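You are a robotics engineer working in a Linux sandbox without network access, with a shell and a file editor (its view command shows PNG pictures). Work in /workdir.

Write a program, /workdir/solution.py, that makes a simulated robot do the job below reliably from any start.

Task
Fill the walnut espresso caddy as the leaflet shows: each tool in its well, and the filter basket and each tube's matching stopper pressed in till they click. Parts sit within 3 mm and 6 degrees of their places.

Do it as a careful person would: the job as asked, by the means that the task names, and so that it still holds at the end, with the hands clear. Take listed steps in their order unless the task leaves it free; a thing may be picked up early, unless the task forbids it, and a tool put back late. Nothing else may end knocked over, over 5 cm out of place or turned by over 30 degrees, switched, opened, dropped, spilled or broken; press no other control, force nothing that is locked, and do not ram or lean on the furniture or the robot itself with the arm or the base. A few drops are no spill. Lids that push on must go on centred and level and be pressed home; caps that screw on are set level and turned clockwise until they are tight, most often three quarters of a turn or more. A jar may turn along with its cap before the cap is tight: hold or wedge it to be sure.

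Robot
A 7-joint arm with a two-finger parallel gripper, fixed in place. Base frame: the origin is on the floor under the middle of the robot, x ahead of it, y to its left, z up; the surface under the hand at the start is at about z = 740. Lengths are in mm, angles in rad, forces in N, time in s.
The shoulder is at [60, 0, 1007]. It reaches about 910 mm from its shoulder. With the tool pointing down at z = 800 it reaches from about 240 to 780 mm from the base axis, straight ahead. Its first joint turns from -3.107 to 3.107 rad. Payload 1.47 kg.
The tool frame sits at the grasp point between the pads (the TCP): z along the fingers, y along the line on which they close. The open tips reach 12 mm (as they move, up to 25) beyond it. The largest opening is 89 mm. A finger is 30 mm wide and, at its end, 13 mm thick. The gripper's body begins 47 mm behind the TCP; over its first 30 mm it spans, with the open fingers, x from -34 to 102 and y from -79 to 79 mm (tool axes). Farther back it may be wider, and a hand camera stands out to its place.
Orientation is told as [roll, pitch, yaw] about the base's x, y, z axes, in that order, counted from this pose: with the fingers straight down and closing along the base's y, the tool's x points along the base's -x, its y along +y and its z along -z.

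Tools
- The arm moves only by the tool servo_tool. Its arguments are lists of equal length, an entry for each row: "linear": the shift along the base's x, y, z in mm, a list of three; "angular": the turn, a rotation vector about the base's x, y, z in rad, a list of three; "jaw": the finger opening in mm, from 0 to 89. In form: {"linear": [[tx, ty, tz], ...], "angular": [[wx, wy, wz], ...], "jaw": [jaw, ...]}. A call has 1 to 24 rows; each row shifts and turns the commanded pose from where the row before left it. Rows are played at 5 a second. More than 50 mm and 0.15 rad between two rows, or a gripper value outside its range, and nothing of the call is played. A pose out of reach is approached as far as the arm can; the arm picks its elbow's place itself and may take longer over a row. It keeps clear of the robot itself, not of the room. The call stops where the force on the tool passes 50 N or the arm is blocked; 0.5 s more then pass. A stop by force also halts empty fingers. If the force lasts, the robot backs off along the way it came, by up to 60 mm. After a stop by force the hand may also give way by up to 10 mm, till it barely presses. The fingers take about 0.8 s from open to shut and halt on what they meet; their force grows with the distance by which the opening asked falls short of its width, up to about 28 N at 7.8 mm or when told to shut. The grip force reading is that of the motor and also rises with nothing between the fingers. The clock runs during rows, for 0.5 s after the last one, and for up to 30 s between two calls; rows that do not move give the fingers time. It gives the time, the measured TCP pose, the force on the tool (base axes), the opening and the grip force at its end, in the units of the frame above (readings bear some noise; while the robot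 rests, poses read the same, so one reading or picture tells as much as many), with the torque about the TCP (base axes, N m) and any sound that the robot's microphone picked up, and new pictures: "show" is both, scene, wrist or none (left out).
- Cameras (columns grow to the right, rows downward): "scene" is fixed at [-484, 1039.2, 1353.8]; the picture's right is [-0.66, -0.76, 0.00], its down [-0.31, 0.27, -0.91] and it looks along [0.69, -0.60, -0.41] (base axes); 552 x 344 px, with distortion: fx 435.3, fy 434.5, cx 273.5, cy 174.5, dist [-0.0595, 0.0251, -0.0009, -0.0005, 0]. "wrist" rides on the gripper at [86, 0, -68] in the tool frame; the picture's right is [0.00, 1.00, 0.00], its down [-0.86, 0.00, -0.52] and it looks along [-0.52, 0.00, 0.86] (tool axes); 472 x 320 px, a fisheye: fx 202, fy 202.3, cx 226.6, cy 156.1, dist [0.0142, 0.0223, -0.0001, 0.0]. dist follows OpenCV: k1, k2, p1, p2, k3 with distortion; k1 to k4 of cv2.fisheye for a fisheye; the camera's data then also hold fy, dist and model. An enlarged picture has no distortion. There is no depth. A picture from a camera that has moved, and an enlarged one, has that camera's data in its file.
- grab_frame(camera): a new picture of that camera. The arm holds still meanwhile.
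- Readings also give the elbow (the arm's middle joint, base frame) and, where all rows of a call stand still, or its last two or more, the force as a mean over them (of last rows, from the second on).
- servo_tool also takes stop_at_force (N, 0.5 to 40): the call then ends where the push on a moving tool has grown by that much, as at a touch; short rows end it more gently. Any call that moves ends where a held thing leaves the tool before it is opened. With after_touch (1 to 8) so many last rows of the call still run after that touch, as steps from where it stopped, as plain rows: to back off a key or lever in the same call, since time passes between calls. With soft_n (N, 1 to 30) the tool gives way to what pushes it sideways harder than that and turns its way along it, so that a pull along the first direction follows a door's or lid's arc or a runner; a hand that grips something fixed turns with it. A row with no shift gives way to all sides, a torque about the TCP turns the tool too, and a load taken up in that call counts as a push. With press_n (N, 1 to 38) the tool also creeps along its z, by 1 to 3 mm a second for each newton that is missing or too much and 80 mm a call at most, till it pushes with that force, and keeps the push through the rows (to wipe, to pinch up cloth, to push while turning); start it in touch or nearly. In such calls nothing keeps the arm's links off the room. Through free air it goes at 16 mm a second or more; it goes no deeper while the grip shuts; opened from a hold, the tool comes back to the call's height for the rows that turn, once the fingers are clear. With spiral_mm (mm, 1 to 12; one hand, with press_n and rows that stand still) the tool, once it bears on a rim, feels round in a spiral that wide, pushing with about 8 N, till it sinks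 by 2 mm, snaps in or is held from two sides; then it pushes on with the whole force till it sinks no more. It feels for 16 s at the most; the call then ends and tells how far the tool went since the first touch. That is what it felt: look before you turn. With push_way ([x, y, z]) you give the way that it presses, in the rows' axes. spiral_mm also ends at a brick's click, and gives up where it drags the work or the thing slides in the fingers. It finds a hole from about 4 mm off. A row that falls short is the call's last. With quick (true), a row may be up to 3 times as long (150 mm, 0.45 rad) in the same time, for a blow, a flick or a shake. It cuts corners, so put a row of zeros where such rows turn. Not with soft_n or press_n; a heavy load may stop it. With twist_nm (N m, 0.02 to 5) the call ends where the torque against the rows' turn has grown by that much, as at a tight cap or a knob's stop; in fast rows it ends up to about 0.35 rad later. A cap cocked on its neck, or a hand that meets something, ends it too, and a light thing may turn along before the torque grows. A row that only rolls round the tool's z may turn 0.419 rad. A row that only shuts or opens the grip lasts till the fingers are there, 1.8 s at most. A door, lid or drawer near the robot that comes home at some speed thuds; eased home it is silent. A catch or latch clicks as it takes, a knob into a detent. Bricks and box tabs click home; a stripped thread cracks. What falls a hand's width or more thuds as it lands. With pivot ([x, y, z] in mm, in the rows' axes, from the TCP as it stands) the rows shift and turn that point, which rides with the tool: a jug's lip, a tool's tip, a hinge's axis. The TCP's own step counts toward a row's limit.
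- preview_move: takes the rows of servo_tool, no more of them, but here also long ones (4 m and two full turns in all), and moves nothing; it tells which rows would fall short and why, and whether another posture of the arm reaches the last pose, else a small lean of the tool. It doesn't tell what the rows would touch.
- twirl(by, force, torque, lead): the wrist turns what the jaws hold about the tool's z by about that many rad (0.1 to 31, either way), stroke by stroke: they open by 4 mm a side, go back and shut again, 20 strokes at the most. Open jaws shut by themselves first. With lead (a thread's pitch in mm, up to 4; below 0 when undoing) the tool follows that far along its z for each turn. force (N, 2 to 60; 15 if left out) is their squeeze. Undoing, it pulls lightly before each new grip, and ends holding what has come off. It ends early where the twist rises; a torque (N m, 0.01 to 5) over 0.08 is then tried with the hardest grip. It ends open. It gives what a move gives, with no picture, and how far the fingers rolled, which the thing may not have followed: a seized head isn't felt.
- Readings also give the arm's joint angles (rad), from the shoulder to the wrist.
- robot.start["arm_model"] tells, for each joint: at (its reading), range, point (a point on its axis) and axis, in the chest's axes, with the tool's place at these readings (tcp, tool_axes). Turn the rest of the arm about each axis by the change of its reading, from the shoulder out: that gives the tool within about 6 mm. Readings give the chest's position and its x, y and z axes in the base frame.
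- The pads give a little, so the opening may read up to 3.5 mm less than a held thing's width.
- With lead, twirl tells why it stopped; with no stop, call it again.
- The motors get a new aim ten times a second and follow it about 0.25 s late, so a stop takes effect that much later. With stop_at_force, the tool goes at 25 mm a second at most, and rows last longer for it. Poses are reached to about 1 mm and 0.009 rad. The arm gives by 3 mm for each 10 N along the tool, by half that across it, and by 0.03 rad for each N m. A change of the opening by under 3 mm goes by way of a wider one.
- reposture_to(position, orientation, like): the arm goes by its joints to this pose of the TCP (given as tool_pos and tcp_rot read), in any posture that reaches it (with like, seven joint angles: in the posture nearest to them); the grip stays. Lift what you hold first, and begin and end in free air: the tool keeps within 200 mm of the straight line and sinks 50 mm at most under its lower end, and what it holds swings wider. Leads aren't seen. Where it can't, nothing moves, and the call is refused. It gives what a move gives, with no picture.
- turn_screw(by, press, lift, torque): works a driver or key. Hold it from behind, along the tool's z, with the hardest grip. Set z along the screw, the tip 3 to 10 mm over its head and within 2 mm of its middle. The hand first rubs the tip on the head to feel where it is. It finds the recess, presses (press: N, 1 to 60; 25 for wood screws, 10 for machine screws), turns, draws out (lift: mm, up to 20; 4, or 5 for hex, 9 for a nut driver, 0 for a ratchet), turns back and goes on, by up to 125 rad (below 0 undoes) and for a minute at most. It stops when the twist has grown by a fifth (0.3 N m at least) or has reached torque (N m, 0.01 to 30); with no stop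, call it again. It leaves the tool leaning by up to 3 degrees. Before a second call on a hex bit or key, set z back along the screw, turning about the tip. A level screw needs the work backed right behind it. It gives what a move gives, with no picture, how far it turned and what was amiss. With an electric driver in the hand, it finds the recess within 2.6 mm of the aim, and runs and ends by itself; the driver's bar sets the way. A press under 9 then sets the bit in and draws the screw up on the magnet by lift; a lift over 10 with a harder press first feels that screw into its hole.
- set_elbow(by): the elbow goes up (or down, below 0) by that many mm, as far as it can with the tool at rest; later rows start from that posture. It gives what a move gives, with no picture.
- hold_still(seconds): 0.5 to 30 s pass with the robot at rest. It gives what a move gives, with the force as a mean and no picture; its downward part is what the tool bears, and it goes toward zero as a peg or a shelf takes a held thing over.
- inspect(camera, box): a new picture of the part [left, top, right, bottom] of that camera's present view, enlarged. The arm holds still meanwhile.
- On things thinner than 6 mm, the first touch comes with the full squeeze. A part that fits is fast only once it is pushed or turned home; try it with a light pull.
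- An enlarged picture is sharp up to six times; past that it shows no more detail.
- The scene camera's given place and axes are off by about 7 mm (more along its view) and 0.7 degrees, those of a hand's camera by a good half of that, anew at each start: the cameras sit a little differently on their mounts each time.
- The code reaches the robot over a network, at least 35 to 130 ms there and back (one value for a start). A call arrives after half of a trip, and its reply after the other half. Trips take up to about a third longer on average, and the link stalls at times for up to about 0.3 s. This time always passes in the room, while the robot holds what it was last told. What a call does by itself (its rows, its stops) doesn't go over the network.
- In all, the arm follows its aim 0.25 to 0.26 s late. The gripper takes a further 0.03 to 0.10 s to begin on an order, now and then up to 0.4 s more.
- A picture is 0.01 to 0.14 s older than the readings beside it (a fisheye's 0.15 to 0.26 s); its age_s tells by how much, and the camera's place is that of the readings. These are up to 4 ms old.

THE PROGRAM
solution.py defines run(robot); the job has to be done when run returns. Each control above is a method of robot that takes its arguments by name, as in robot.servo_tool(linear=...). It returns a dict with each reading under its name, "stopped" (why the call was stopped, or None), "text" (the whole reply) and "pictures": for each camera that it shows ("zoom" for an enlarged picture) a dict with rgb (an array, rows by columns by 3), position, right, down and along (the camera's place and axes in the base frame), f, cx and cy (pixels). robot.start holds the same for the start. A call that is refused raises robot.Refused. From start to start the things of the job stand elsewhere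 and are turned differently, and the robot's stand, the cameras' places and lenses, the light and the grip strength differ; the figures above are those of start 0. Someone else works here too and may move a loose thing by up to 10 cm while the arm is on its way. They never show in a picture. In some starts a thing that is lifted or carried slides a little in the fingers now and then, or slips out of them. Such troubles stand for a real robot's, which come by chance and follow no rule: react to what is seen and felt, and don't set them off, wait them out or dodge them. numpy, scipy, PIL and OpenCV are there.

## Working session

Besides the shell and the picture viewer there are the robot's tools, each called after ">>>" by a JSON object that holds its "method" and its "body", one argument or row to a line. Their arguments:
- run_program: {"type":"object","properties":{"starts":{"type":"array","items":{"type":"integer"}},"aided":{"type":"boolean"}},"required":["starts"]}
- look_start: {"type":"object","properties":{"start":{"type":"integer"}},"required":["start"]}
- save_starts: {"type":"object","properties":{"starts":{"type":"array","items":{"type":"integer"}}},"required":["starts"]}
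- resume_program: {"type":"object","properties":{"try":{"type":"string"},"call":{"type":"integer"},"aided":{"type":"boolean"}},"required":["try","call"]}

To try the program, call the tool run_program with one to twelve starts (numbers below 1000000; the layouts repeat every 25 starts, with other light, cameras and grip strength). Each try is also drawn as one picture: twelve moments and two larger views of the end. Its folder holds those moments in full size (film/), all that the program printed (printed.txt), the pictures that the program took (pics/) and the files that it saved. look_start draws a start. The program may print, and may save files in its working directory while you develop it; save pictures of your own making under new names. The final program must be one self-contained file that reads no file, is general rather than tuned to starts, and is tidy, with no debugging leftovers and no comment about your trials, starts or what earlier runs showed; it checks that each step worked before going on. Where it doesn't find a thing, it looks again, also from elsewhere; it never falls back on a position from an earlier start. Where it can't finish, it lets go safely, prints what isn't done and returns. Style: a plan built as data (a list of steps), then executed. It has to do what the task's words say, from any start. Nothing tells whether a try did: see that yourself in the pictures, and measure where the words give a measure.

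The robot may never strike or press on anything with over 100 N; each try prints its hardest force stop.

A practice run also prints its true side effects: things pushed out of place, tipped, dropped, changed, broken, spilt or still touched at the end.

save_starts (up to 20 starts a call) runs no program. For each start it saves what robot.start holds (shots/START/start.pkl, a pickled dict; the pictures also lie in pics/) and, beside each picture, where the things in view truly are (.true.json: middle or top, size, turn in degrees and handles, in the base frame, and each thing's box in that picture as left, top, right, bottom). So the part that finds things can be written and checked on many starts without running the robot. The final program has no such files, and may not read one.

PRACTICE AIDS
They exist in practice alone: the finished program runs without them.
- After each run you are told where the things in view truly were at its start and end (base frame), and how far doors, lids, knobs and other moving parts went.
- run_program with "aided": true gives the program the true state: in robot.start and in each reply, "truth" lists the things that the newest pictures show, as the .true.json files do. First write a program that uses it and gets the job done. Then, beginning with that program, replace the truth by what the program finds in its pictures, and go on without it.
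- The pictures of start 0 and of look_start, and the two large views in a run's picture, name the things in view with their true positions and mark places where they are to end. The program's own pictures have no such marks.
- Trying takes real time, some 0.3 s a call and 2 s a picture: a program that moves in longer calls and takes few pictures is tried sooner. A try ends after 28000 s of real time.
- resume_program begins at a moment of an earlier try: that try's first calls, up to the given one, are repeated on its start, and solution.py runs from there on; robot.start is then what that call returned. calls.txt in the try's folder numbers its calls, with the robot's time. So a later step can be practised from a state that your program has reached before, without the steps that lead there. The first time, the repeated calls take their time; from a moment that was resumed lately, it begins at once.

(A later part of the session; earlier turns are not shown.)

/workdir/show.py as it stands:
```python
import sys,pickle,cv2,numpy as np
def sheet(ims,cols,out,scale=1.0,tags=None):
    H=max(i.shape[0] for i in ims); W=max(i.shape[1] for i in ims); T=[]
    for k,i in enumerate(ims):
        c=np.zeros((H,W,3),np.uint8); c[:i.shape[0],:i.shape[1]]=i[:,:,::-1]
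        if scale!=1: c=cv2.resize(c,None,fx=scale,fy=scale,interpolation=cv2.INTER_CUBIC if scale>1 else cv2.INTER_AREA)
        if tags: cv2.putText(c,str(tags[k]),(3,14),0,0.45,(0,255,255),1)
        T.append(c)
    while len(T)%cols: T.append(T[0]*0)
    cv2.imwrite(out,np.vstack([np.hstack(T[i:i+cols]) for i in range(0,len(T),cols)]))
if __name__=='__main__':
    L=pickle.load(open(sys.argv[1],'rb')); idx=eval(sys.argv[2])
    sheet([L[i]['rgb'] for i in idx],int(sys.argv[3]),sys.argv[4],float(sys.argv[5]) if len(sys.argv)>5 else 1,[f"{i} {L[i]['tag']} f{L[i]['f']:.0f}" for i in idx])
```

>>> {"method": "run_program", "body": {
  "starts": [100,102,103,105,109,112,116,117,118,120,123,124],
  "aided": true
}}

```text
start 100: the program ran to its end; ended at 110 s after 78 calls; force stops 0; side effects: none; picture: runs/009_start100/film.png
truly, at the start (base frame, mm): yellow bean tube middle [172.0, 447.0, 794.0], turned -52.0 degrees; red bean tube middle [595.0, 197.0, 794.0], turned -5.0 degrees; teal bean tube middle [660.0, 347.0, 752.0], turned 134.0 degrees; basket brush middle [554.0, 278.0, 806.0], turned -45.0 degrees; black dosing cup middle [226.0, 339.0, 781.0], turned 5.0 degrees; shot glass middle [266.0, 531.0, 780.0], turned 178.0 degrees; shot glass middle [554.0, -88.0, 780.0], turned 137.0 degrees; coffee tamper middle [75.0, 457.0, 782.0], turned 102.0 degrees; copper coffee leveller middle [357.0, 434.0, 769.0], turned -33.0 degrees; portafilter middle [712.0, 72.0, 766.0], turned -179.0 degrees; yellow tube stopper middle [160.0, 553.0, 750.0], turned 159.0 degrees; red tube stopper middle [249.0, 610.0, 750.0], turned -23.0 degrees; teal tube stopper middle [460.0, 428.0, 762.0], turned 50.0 degrees; filter basket middle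 [554.0, 2.0, 765.0], turned -45.0 degrees; walnut espresso caddy middle [397.0, 199.0, 774.0], turned -45.0 degrees; espresso caddy board middle [440.0, 243.0, 756.0], turned -45.0 degrees
truly, at the end (base frame, mm): yellow bean tube middle [172.0, 447.0, 794.0], turned -52.0 degrees; red bean tube middle [595.0, 197.0, 794.0], turned -5.0 degrees; teal bean tube middle [660.0, 347.0, 752.0], turned 134.0 degrees; basket brush middle [554.0, 278.0, 806.0], turned -45.0 degrees; black dosing cup middle [226.0, 339.0, 781.0], turned 5.0 degrees; shot glass middle [266.0, 531.0, 780.0], turned 178.0 degrees; shot glass middle [554.0, -88.0, 780.0], turned 137.0 degrees; coffee tamper middle [75.0, 457.0, 782.0], turned 102.0 degrees; copper coffee leveller middle [357.0, 434.0, 769.0], turned -33.0 degrees; portafilter middle [712.0, 72.0, 766.0], turned -179.0 degrees; yellow tube stopper middle [160.0, 553.0, 750.0], turned 159.0 degrees; red tube stopper middle [249.0, 610.0, 750.0], turned -23.0 degrees; teal tube stopper middle [460.0, 428.0, 762.0], turned 50.0 degrees; filter basket middle [554.0, 2.0, 765.0], turned -45.0 degrees; cream t-shirt middle [828.0, 292.0, 776.0]; espresso caddy board middle [440.0, 243.0, 756.0], turned -45.0 degrees

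start 102: the program ran to its end; ended at 108 s after 78 calls; force stops 0; side effects: none; picture: runs/009_start102/film.png
truly, at the start (base frame, mm): yellow bean tube middle [259.0, 367.0, 794.0], turned -53.0 degrees; red bean tube middle [426.0, 506.0, 794.0], turned -78.0 degrees; teal bean tube middle [691.0, 382.0, 782.0], turned -139.0 degrees; basket brush middle [695.0, 278.0, 806.0], turned -45.0 degrees; black dosing cup middle [390.0, 623.0, 775.0], turned 84.0 degrees; shot glass middle [357.0, 313.0, 780.0], turned -25.0 degrees; shot glass middle [727.0, 14.0, 780.0], turned 165.0 degrees; coffee tamper middle [193.0, 488.0, 760.0], turned -138.0 degrees; copper coffee leveller middle [299.0, 542.0, 757.0], turned -50.0 degrees; portafilter middle [834.0, 92.0, 766.0], turned -28.0 degrees; yellow tube stopper middle [311.0, 427.0, 762.0], turned 29.0 degrees; red tube stopper middle [498.0, 437.0, 762.0], turned 128.0 degrees; teal tube stopper middle [607.0, 430.0, 762.0], turned -155.0 degrees; filter basket middle [629.0, -44.0, 762.0], turned -30.0 degrees
truly, at the end (base frame, mm): yellow bean tube middle [259.0, 367.0, 794.0], turned -53.0 degrees; red bean tube middle [426.0, 506.0, 794.0], turned -78.0 degrees; teal bean tube middle [691.0, 382.0, 782.0], turned -139.0 degrees; basket brush middle [695.0, 278.0, 806.0], turned -45.0 degrees; black dosing cup middle [390.0, 623.0, 775.0], turned 84.0 degrees; shot glass middle [357.0, 313.0, 780.0], turned -25.0 degrees; shot glass middle [727.0, 14.0, 780.0], turned 165.0 degrees; coffee tamper middle [193.0, 488.0, 760.0], turned -138.0 degrees; copper coffee leveller middle [299.0, 542.0, 757.0], turned -50.0 degrees; portafilter middle [834.0, 92.0, 766.0],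 turned -28.0 degrees; yellow tube stopper middle [311.0, 427.0, 762.0], turned 29.0 degrees; red tube stopper middle [498.0, 437.0, 762.0], turned 128.0 degrees; teal tube stopper middle [607.0, 430.0, 762.0], turned -155.0 degrees; filter basket middle [629.0, -44.0, 762.0], turned -30.0 degrees; walnut espresso caddy middle [538.0, 199.0, 774.0], turned -45.0 degrees; espresso caddy board middle [582.0, 243.0, 756.0], turned -45.0 degrees

start 103: the program ran to its end; ended at 114 s after 84 calls; force stops 0; side effects: none; picture: runs/009_start103/film.png
truly, at the start (base frame, mm): yellow bean tube middle [521.0, 539.0, 752.0], turned -45.0 degrees; red bean tube middle [664.0, 161.0, 794.0], turned -51.0 degrees; teal bean tube middle [348.0, 464.0, 794.0], turned -174.0 degrees; basket brush middle [660.0, 243.0, 806.0], turned -45.0 degrees; black dosing cup middle [285.0, 510.0, 776.0], turned 55.0 degrees; shot glass middle [358.0, 594.0, 773.0], turned 65.0 degrees; shot glass middle [763.0, 300.0, 761.0], turned 133.0 degrees; coffee tamper middle [190.0, 439.0, 777.0], turned 109.0 degrees; copper coffee leveller middle [388.0, 380.0, 769.0], turned 49.0 degrees; portafilter middle [835.0, 30.0, 766.0], turned -70.0 degrees; yellow tube stopper middle [432.0, 544.0, 762.0], turned 29.0 degrees; red tube stopper middle [238.0, 249.0, 753.0], turned -44.0 degrees; teal tube stopper middle [242.0, 328.0, 762.0], turned 173.0 degrees; filter basket middle [639.0, -66.0, 765.0], turned 59.0 degrees; walnut espresso caddy middle [503.0, 164.0, 774.0], turned -45.0 degrees
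truly, at the end (base frame, mm): yellow bean tube middle [521.0, 539.0, 752.0], turned -45.0 degrees; red bean tube middle [664.0, 161.0, 794.0], turned -51.0 degrees; teal bean tube middle [348.0, 464.0, 794.0], turned -174.0 degrees; basket brush middle [660.0, 243.0, 806.0], turned -45.0 degrees; black dosing cup middle [285.0, 510.0, 776.0], turned 55.0 degrees; shot glass middle [358.0, 594.0, 773.0], turned 65.0 degrees; shot glass middle [763.0, 300.0, 761.0], turned 133.0 degrees; coffee tamper middle [190.0, 439.0, 777.0], turned 109.0 degrees; copper coffee leveller middle [388.0, 380.0, 769.0], turned 49.0 degrees; portafilter middle [835.0, 30.0, 766.0], turned -70.0 degrees; yellow tube stopper middle [432.0, 544.0, 762.0], turned 29.0 degrees; red tube stopper middle [238.0, 249.0, 753.0], turned -44.0 degrees; teal tube stopper middle [242.0, 328.0, 762.0], turned 173.0 degrees; filter basket middle [639.0, -66.0, 765.0], turned 59.0 degrees; walnut espresso caddy middle [503.0, 164.0, 774.0], turned -45.0 degrees; espresso caddy board middle [547.0, 207.0, 756.0], turned -45.0 degrees

start 105: the program ran to its end; ended at 115 s after 84 calls; force stops 0; side effects: none; picture: runs/009_start105/film.png
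truly, at the start (base frame, mm): yellow bean tube middle [420.0, -478.0, 794.0], turned 85.0 degrees; red bean tube middle [365.0, -79.0, 794.0], turned -178.0 degrees; teal bean tube middle [495.0, -270.0, 794.0], turned -164.0 degrees; basket brush middle [538.0, -345.0, 806.0], turned -90.0 degrees; black dosing cup middle [256.0, 29.0, 776.0], turned 113.0 degrees; shot glass middle [505.0, 115.0, 768.0], turned -131.0 degrees; shot glass middle [548.0, -468.0, 780.0], turned -135.0 degrees; coffee tamper middle [452.0, 20.0, 789.0], turned 140.0 degrees; copper coffee leveller middle [261.0, -83.0, 766.0], turned -91.0 degrees; portafilter middle [409.0, -603.0, 766.0], turned -90.0 degrees; yellow tube stopper middle [604.0, -93.0, 753.0], turned 99.0 degrees; red tube stopper middle [381.0, 7.0, 762.0], turned 126.0 degrees; teal tube stopper middle [375.0, 101.0, 752.0], turned 170.0 degrees; filter basket middle [310.0, -622.0, 765.0], turned -61.0 degrees; espresso caddy leaflet middle [763.0, -125.0, 873.0], turned -79.0 degrees; walnut espresso caddy middle [371.0, -290.0, 774.0], turned -90.0 degrees
truly, at the end (base frame, mm): yellow bean tube middle [420.0, -478.0, 794.0], turned 85.0 degrees; red bean tube middle [365.0, -79.0, 794.0], turned -178.0 degrees; teal bean tube middle [495.0, -270.0, 794.0], turned -164.0 degrees; basket brush middle [538.0, -345.0, 806.0], turned -90.0 degrees; black dosing cup middle [256.0, 29.0, 776.0], turned 113.0 degrees; shot glass middle [505.0, 115.0, 768.0], turned -131.0 degrees; shot glass middle [548.0, -468.0, 780.0], turned -135.0 degrees; coffee tamper middle [452.0, 20.0, 789.0], turned 140.0 degrees; copper coffee leveller middle [261.0, -83.0, 766.0], turned -91.0 degrees; portafilter middle [409.0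, -603.0, 766.0], turned -90.0 degrees; yellow tube stopper middle [604.0, -93.0, 753.0], turned 99.0 degrees; red tube stopper middle [381.0, 7.0, 762.0], turned 126.0 degrees; teal tube stopper middle [375.0, 101.0, 752.0], turned 170.0 degrees; filter basket middle [310.0, -622.0, 765.0], turned -61.0 degrees; walnut espresso caddy middle [371.0, -290.0, 774.0], turned -90.0 degrees; espresso caddy board middle [433.0, -290.0, 756.0], turned -90.0 degrees

start 109: the program ran to its end; ended at 108 s after 78 calls; force stops 0; side effects: none; picture: runs/009_start109/film.png
truly, at the start (base frame, mm): yellow bean tube middle [313.0, 122.0, 782.0], turned -49.0 degrees; red bean tube middle [575.0, 387.0, 774.0], turned -144.0 degrees; teal bean tube middle [379.0, 450.0, 794.0], turned -118.0 degrees; basket brush middle [624.0, 207.0, 806.0], turned -45.0 degrees; black dosing cup middle [246.0, 376.0, 781.0], turned 71.0 degrees; shot glass middle [348.0, 339.0, 780.0], turned -129.0 degrees; shot glass middle [741.0, 247.0, 761.0], turned -43.0 degrees; coffee tamper middle [198.0, 279.0, 789.0], turned 26.0 degrees; copper coffee leveller middle [262.0, 508.0, 757.0], turned 63.0 degrees; portafilter middle [717.0, 48.0, 766.0], turned -136.0 degrees; yellow tube stopper middle [440.0, 353.0, 762.0], turned -14.0 degrees; red tube stopper middle [182.0, 417.0, 750.0], turned -172.0 degrees; teal tube stopper middle [497.0, 272.0, 762.0], turned 142.0 degrees; filter basket middle [650.0, -78.0, 765.0], turned -128.0 degrees; walnut espresso caddy middle [468.0, 128.0, 774.0], turned -45.0 degrees; espresso caddy board middle [511.0, 172.0, 756.0], turned -45.0 degrees
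truly, at the end (base frame, mm): yellow bean tube middle [313.0, 122.0, 782.0], turned -49.0 degrees; red bean tube middle [575.0, 387.0, 774.0], turned -144.0 degrees; teal bean tube middle [379.0, 450.0, 794.0], turned -118.0 degrees; basket brush middle [624.0, 207.0, 806.0], turned -45.0 degrees; black dosing cup middle [246.0, 376.0, 781.0], turned 71.0 degrees; shot glass middle [348.0, 339.0, 780.0], turned -129.0 degrees; shot glass middle [741.0, 247.0, 761.0], turned -43.0 degrees; coffee tamper middle [198.0, 279.0, 789.0], turned 26.0 degrees; copper coffee leveller middle [262.0, 508.0, 757.0], turned 63.0 degrees; portafilter middle [717.0, 48.0, 766.0], turned -136.0 degrees; yellow tube stopper middle [440.0, 353.0, 762.0], turned -14.0 degrees; red tube stopper middle [182.0, 417.0, 750.0], turned -172.0 degrees; teal tube stopper middle [497.0, 272.0, 762.0], turned 142.0 degrees; filter basket middle [650.0, -78.0, 765.0], turned -128.0 degrees; cream t-shirt middle [899.0, 221.0, 776.0]; espresso caddy board middle [511.0, 172.0, 756.0], turned -45.0 degrees

start 112: the program ran to its end; ended at 118 s after 84 calls; force stops 0; side effects: none; picture: runs/009_start112/film.png
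truly, at the start (base frame, mm): yellow bean tube middle [381.0, 559.0, 794.0], turned -39.0 degrees; red bean tube middle [428.0, 456.0, 794.0], turned 65.0 degrees; teal bean tube middle [590.0, 144.0, 794.0], turned 53.0 degrees; basket brush middle [589.0, 384.0, 806.0], turned -45.0 degrees; black dosing cup middle [319.0, 531.0, 781.0], turned 40.0 degrees; shot glass middle [559.0, 335.0, 780.0], turned -133.0 degrees; shot glass middle [539.0, 590.0, 761.0], turned 137.0 degrees; coffee tamper middle [225.0, 443.0, 789.0], turned 147.0 degrees; copper coffee leveller middle [223.0, 658.0, 764.0], turned -24.0 degrees; portafilter middle [743.0, 185.0, 766.0], turned 106.0 degrees; yellow tube stopper middle [622.0, 445.0, 752.0], turned -19.0 degrees; red tube stopper middle [181.0, 479.0, 762.0], turned 38.0 degrees; teal tube stopper middle [307.0, 749.0, 750.0], turned -26.0 degrees; filter basket middle [630.0, 40.0, 765.0], turned 92.0 degrees
truly, at the end (base frame, mm): yellow bean tube middle [381.0, 559.0, 794.0], turned -39.0 degrees; red bean tube middle [428.0, 456.0, 794.0], turned 65.0 degrees; teal bean tube middle [590.0, 144.0, 794.0], turned 53.0 degrees; basket brush middle [589.0, 384.0, 806.0], turned -45.0 degrees; black dosing cup middle [319.0, 531.0, 781.0], turned 40.0 degrees; shot glass middle [559.0, 335.0, 780.0], turned -133.0 degrees; shot glass middle [539.0, 590.0, 761.0], turned 137.0 degrees; coffee tamper middle [225.0, 443.0, 789.0], turned 147.0 degrees; copper coffee leveller middle [223.0, 658.0, 764.0], turned -24.0 degrees; portafilter middle [743.0, 185.0, 766.0], turned 106.0 degrees; yellow tube stopper middle [622.0, 445.0, 752.0], turned -19.0 degrees; red tube stopper middle [181.0, 479.0, 762.0], turned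 38.0 degrees; teal tube stopper middle [307.0, 749.0, 750.0], turned -26.0 degrees; filter basket middle [630.0, 40.0, 765.0], turned 92.0 degrees; walnut espresso caddy middle [432.0, 305.0, 774.0], turned -45.0 degrees; espresso caddy board middle [476.0, 349.0, 756.0], turned -45.0 degrees

start 116: the program ran to its end; ended at 112 s after 84 calls; force stops 0; side effects: none; picture: runs/009_start116/film.png
truly, at the start (base frame, mm): yellow bean tube middle [745.0, 270.0, 782.0], turned 78.0 degrees; red bean tube middle [343.0, 469.0, 794.0], turned 111.0 degrees; teal bean tube middle [673.0, 364.0, 765.0], turned -20.0 degrees; basket brush middle [695.0, 207.0, 806.0], turned -45.0 degrees; black dosing cup middle [395.0, 517.0, 781.0], turned -152.0 degrees; shot glass middle [244.0, 406.0, 773.0], turned 4.0 degrees; shot glass middle [738.0, 118.0, 780.0], turned 51.0 degrees; coffee tamper middle [154.0, 376.0, 761.0], turned 54.0 degrees; copper coffee leveller middle [263.0, 284.0, 769.0], turned 129.0 degrees; portafilter middle [871.0, -39.0, 766.0], turned -77.0 degrees; yellow tube stopper middle [387.0, 316.0, 762.0], turned 159.0 degrees; red tube stopper middle [565.0, 412.0, 762.0], turned 0.0 degrees; teal tube stopper middle [499.0, 376.0, 762.0], turned 70.0 degrees; filter basket middle [670.0, -156.0, 762.0], turned -173.0 degrees; walnut espresso caddy middle [538.0, 128.0, 774.0], turned -45.0 degrees; espresso caddy board middle [582.0, 172.0, 756.0], turned -45.0 degrees
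truly, at the end (base frame, mm): yellow bean tube middle [745.0, 270.0, 782.0], turned 78.0 degrees; red bean tube middle [343.0, 469.0, 794.0], turned 111.0 degrees; teal bean tube middle [673.0, 364.0, 765.0], turned -20.0 degrees; basket brush middle [695.0, 207.0, 806.0], turned -45.0 degrees; black dosing cup middle [395.0, 517.0, 781.0], turned -152.0 degrees; shot glass middle [244.0, 406.0, 773.0], turned 4.0 degrees; shot glass middle [738.0, 118.0, 780.0], turned 51.0 degrees; coffee tamper middle [154.0, 376.0, 761.0], turned 54.0 degrees; copper coffee leveller middle [263.0, 284.0, 769.0], turned 129.0 degrees; portafilter middle [871.0, -39.0, 766.0], turned -77.0 degrees; yellow tube stopper middle [387.0, 316.0, 762.0], turned 159.0 degrees; red tube stopper middle [565.0, 412.0, 762.0], turned 0.0 degrees; teal tube stopper middle [499.0, 376.0, 762.0], turned 70.0 degrees; filter basket middle [670.0, -156.0, 762.0], turned -173.0 degrees; walnut espresso caddy middle [538.0, 128.0, 774.0], turned -45.0 degrees; espresso caddy board middle [582.0, 172.0, 756.0], turned -45.0 degrees

start 117: the program ran to its end; ended at 91 s after 72 calls; force stops 0; side effects: none; picture: runs/009_start117/film.png
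truly, at the start (base frame, mm): yellow bean tube middle [499.0, 431.0, 782.0], turned 165.0 degrees; red bean tube middle [460.0, 285.0, 794.0], turned -81.0 degrees; teal bean tube middle [579.0, 22.0, 794.0], turned 28.0 degrees; basket brush middle [589.0, 243.0, 806.0], turned -45.0 degrees; black dosing cup middle [251.0, 418.0, 781.0], turned 57.0 degrees; shot glass middle [127.0, 434.0, 773.0], turned 92.0 degrees; shot glass middle [725.0, 149.0, 780.0], turned 140.0 degrees; coffee tamper middle [392.0, 607.0, 760.0], turned 172.0 degrees; copper coffee leveller middle [173.0, 313.0, 769.0], turned -161.0 degrees; portafilter middle [634.0, -103.0, 766.0], turned -168.0 degrees; yellow tube stopper middle [349.0, 393.0, 762.0], turned -82.0 degrees; red tube stopper middle [303.0, 483.0, 762.0], turned -89.0 degrees; teal tube stopper middle [251.0, 507.0, 762.0], turned 137.0 degrees; filter basket middle [621.0, 191.0, 765.0], turned 27.0 degrees; walnut espresso caddy middle [432.0, 164.0, 774.0], turned -45.0 degrees; espresso caddy board middle [476.0, 207.0, 756.0], turned -45.0 degrees
truly, at the end (base frame, mm): yellow bean tube middle [499.0, 431.0, 782.0], turned 165.0 degrees; red bean tube middle [460.0, 285.0, 794.0], turned -81.0 degrees; teal bean tube middle [579.0, 22.0, 794.0], turned 28.0 degrees; basket brush middle [589.0, 243.0, 806.0], turned -45.0 degrees; black dosing cup middle [251.0, 418.0, 781.0], turned 57.0 degrees; shot glass middle [127.0, 434.0, 773.0], turned 92.0 degrees; shot glass middle [725.0, 149.0, 780.0], turned 140.0 degrees; coffee tamper middle [392.0, 607.0, 760.0], turned 172.0 degrees; copper coffee leveller middle [173.0, 313.0, 769.0], turned -161.0 degrees; portafilter middle [634.0, -103.0, 766.0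], turned -168.0 degrees; yellow tube stopper middle [349.0, 393.0, 762.0], turned -82.0 degrees; red tube stopper middle [303.0, 483.0, 762.0], turned -89.0 degrees; teal tube stopper middle [251.0, 507.0, 762.0], turned 137.0 degrees; filter basket middle [621.0, 191.0, 765.0], turned 27.0 degrees; espresso caddy leaflet middle [631.0, 573.0, 873.0], turned -42.0 degrees; espresso caddy board middle [476.0, 207.0, 756.0], turned -45.0 degrees

start 118: the program ran to its end; ended at 111 s after 78 calls; force stops 0; side effects: none; picture: runs/009_start118/film.png
truly, at the start (base frame, mm): yellow bean tube middle [223.0, 542.0, 782.0], turned -93.0 degrees; red bean tube middle [256.0, 419.0, 794.0], turned -103.0 degrees; teal bean tube middle [752.0, 169.0, 794.0], turned 83.0 degrees; basket brush middle [624.0, 278.0, 806.0], turned -45.0 degrees; black dosing cup middle [296.0, 614.0, 769.0], turned -173.0 degrees; shot glass middle [250.0, 247.0, 774.0], turned -49.0 degrees; shot glass middle [552.0, 497.0, 765.0], turned 128.0 degrees; coffee tamper middle [576.0, 388.0, 789.0], turned 177.0 degrees; copper coffee leveller middle [190.0, 395.0, 769.0], turned 137.0 degrees; portafilter middle [721.0, -31.0, 766.0], turned -71.0 degrees; yellow tube stopper middle [445.0, 496.0, 762.0], turned 102.0 degrees; red tube stopper middle [429.0, 426.0, 762.0], turned -13.0 degrees; teal tube stopper middle [392.0, 569.0, 762.0], turned 172.0 degrees; filter basket middle [664.0, 230.0, 765.0], turned -88.0 degrees
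truly, at the end (base frame, mm): yellow bean tube middle [223.0, 542.0, 782.0], turned -93.0 degrees; red bean tube middle [256.0, 419.0, 794.0], turned -103.0 degrees; teal bean tube middle [752.0, 169.0, 794.0], turned 83.0 degrees; basket brush middle [624.0, 278.0, 806.0], turned -45.0 degrees; black dosing cup middle [296.0, 614.0, 769.0], turned -173.0 degrees; shot glass middle [250.0, 247.0, 774.0], turned -49.0 degrees; shot glass middle [552.0, 497.0, 765.0], turned 128.0 degrees; coffee tamper middle [576.0, 388.0, 789.0], turned 177.0 degrees; copper coffee leveller middle [190.0, 395.0, 769.0], turned 137.0 degrees; portafilter middle [721.0, -31.0, 766.0], turned -71.0 degrees; yellow tube stopper middle [445.0, 496.0, 762.0], turned 102.0 degrees; red tube stopper middle [429.0, 426.0, 762.0], turned -13.0 degrees; teal tube stopper middle [392.0, 569.0, 762.0], turned 172.0 degrees; filter basket middle [664.0, 230.0, 765.0], turned -88.0 degrees; walnut espresso caddy middle [468.0, 199.0, 774.0], turned -45.0 degrees; espresso caddy board middle [511.0, 243.0, 756.0], turned -45.0 degrees

start 120: the program ran to its end; ended at 119 s after 90 calls; force stops 0; side effects: none; picture: runs/009_start120/film.png
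truly, at the start (base frame, mm): yellow bean tube middle [367.0, 685.0, 752.0], turned -47.0 degrees; red bean tube middle [273.0, 458.0, 794.0], turned 4.0 degrees; teal bean tube middle [671.0, 111.0, 794.0], turned -152.0 degrees; basket brush middle [554.0, 349.0, 806.0], turned -45.0 degrees; black dosing cup middle [162.0, 604.0, 775.0], turned -35.0 degrees; shot glass middle [160.0, 373.0, 780.0], turned 151.0 degrees; shot glass middle [667.0, 272.0, 780.0], turned 66.0 degrees; coffee tamper middle [503.0, 536.0, 760.0], turned 107.0 degrees; copper coffee leveller middle [94.0, 535.0, 764.0], turned 172.0 degrees; portafilter middle [523.0, -1.0, 763.0], turned -31.0 degrees; yellow tube stopper middle [156.0, 476.0, 762.0], turned 32.0 degrees; red tube stopper middle [380.0, 566.0, 762.0], turned -46.0 degrees; teal tube stopper middle [334.0, 483.0, 762.0], turned -87.0 degrees; filter basket middle [702.0, 200.0, 765.0], turned 122.0 degrees; walnut espresso caddy middle [397.0, 270.0, 774.0], turned -45.0 degrees; espresso caddy board middle [440.0, 313.0, 756.0], turned -45.0 degrees
truly, at the end (base frame, mm): yellow bean tube middle [367.0, 685.0, 752.0], turned -47.0 degrees; red bean tube middle [273.0, 458.0, 794.0], turned 4.0 degrees; teal bean tube middle [671.0, 111.0, 794.0], turned -152.0 degrees; basket brush middle [554.0, 349.0, 806.0], turned -45.0 degrees; black dosing cup middle [162.0, 604.0, 775.0], turned -35.0 degrees; shot glass middle [160.0, 373.0, 780.0], turned 151.0 degrees; shot glass middle [667.0, 272.0, 780.0], turned 66.0 degrees; coffee tamper middle [503.0, 536.0, 760.0], turned 107.0 degrees; copper coffee leveller middle [94.0, 535.0, 764.0], turned 172.0 degrees; portafilter middle [523.0, -1.0, 763.0], turned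 -31.0 degrees; yellow tube stopper middle [156.0, 476.0, 762.0], turned 32.0 degrees; red tube stopper middle [380.0, 566.0, 762.0], turned -46.0 degrees; teal tube stopper middle [334.0, 483.0, 762.0], turned -87.0 degrees; filter basket middle [702.0, 200.0, 765.0], turned 122.0 degrees; cream t-shirt middle [828.0, 363.0, 776.0]; espresso caddy board middle [440.0, 313.0, 756.0], turned -45.0 degrees

start 123: the program ran to its end; ended at 114 s after 84 calls; force stops 0; side effects: none; picture: runs/009_start123/film.png
truly, at the start (base frame, mm): yellow bean tube middle [351.0, 593.0, 782.0], turned 5.0 degrees; red bean tube middle [504.0, 335.0, 794.0], turned 103.0 degrees; teal bean tube middle [700.0, 164.0, 794.0], turned 82.0 degrees; basket brush middle [660.0, 243.0, 806.0], turned -45.0 degrees; black dosing cup middle [546.0, 455.0, 777.0], turned -129.0 degrees; shot glass middle [181.0, 316.0, 774.0], turned -149.0 degrees; shot glass middle [844.0, 38.0, 780.0], turned -36.0 degrees; coffee tamper middle [291.0, 265.0, 789.0], turned -124.0 degrees; copper coffee leveller middle [346.0, 330.0, 769.0], turned -110.0 degrees; portafilter middle [753.0, 15.0, 769.0], turned -45.0 degrees; yellow tube stopper middle [224.0, 470.0, 750.0], turned -77.0 degrees; red tube stopper middle [402.0, 427.0, 762.0], turned -15.0 degrees; teal tube stopper middle [250.0, 346.0, 762.0], turned 169.0 degrees; filter basket middle [661.0, -18.0, 765.0], turned -26.0 degrees; walnut espresso caddy middle [503.0, 164.0, 774.0], turned -45.0 degrees; espresso caddy board middle [547.0, 207.0, 756.0], turned -45.0 degrees
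truly, at the end (base frame, mm): yellow bean tube middle [351.0, 593.0, 782.0], turned 5.0 degrees; red bean tube middle [504.0, 335.0, 794.0], turned 103.0 degrees; teal bean tube middle [700.0, 164.0, 794.0], turned 82.0 degrees; basket brush middle [660.0, 243.0, 806.0], turned -45.0 degrees; black dosing cup middle [546.0, 455.0, 777.0], turned -129.0 degrees; shot glass middle [181.0, 316.0, 774.0], turned -149.0 degrees; shot glass middle [844.0, 38.0, 780.0], turned -36.0 degrees; coffee tamper middle [291.0, 265.0, 789.0], turned -124.0 degrees; copper coffee leveller middle [346.0, 330.0, 769.0], turned -110.0 degrees; portafilter middle [753.0, 15.0, 769.0], turned -45.0 degrees; yellow tube stopper middle [224.0, 470.0, 750.0], turned -77.0 degrees; red tube stopper middle [402.0, 427.0, 762.0], turned -15.0 degrees; teal tube stopper middle [250.0, 346.0, 762.0], turned 169.0 degrees; filter basket middle [661.0, -18.0, 765.0], turned -26.0 degrees; walnut espresso caddy middle [503.0, 164.0, 774.0], turned -45.0 degrees; espresso caddy board middle [547.0, 207.0, 756.0], turned -45.0 degrees

start 124: the program ran to its end; ended at 116 s after 78 calls; force stops 0; side effects: none; picture: runs/009_start124/film.png
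truly, at the start (base frame, mm): yellow bean tube middle [422.0, 573.0, 794.0], turned 26.0 degrees; red bean tube middle [269.0, 632.0, 794.0], turned -111.0 degrees; teal bean tube middle [497.0, 547.0, 794.0], turned 113.0 degrees; basket brush middle [589.0, 384.0, 806.0], turned -45.0 degrees; black dosing cup middle [160.0, 610.0, 774.0], turned 31.0 degrees; shot glass middle [316.0, 593.0, 780.0], turned 137.0 degrees; shot glass middle [712.0, 261.0, 780.0], turned -148.0 degrees; coffee tamper middle [235.0, 488.0, 789.0], turned 41.0 degrees; copper coffee leveller middle [291.0, 737.0, 763.0], turned -180.0 degrees; portafilter middle [716.0, 136.0, 768.0], turned -38.0 degrees; yellow tube stopper middle [299.0, 261.0, 753.0], turned 136.0 degrees; red tube stopper middle [372.0, 710.0, 753.0], turned 155.0 degrees; teal tube stopper middle [262.0, 558.0, 762.0], turned -5.0 degrees; filter basket middle [616.0, 57.0, 765.0], turned 86.0 degrees; walnut espresso caddy middle [432.0, 305.0, 774.0], turned -45.0 degrees
truly, at the end (base frame, mm): yellow bean tube middle [422.0, 573.0, 794.0], turned 26.0 degrees; red bean tube middle [269.0, 632.0, 794.0], turned -111.0 degrees; teal bean tube middle [497.0, 547.0, 794.0], turned 113.0 degrees; basket brush middle [589.0, 384.0, 806.0], turned -45.0 degrees; black dosing cup middle [160.0, 610.0, 774.0], turned 31.0 degrees; shot glass middle [316.0, 593.0, 780.0], turned 137.0 degrees; shot glass middle [712.0, 261.0, 780.0], turned -148.0 degrees; coffee tamper middle [235.0, 488.0, 789.0], turned 41.0 degrees; copper coffee leveller middle [291.0, 737.0, 763.0], turned -180.0 degrees; portafilter middle [716.0, 136.0, 768.0], turned -38.0 degrees; yellow tube stopper middle [299.0, 261.0, 753.0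], turned 136.0 degrees; red tube stopper middle [372.0, 710.0, 753.0], turned 155.0 degrees; teal tube stopper middle [262.0, 558.0, 762.0], turned -5.0 degrees; filter basket middle [616.0, 57.0, 765.0], turned 86.0 degrees; espresso caddy leaflet middle [646.0, 672.0, 873.0], turned -43.0 degrees; espresso caddy board middle [476.0, 349.0, 756.0], turned -45.0 degrees
```

```bash
cd /workdir; du -sh runs; df -h . | tail -1; python3 show.py runs/*start103/log.pkl "range(6,16)" 4 v/a.png;  python3 show.py runs/*start116/log.pkl "range(16,len(L))" 6 v/b.png 0.65
```

```text
480M	runs
/dev/vda        252G  1.9G   80G   3% /
```

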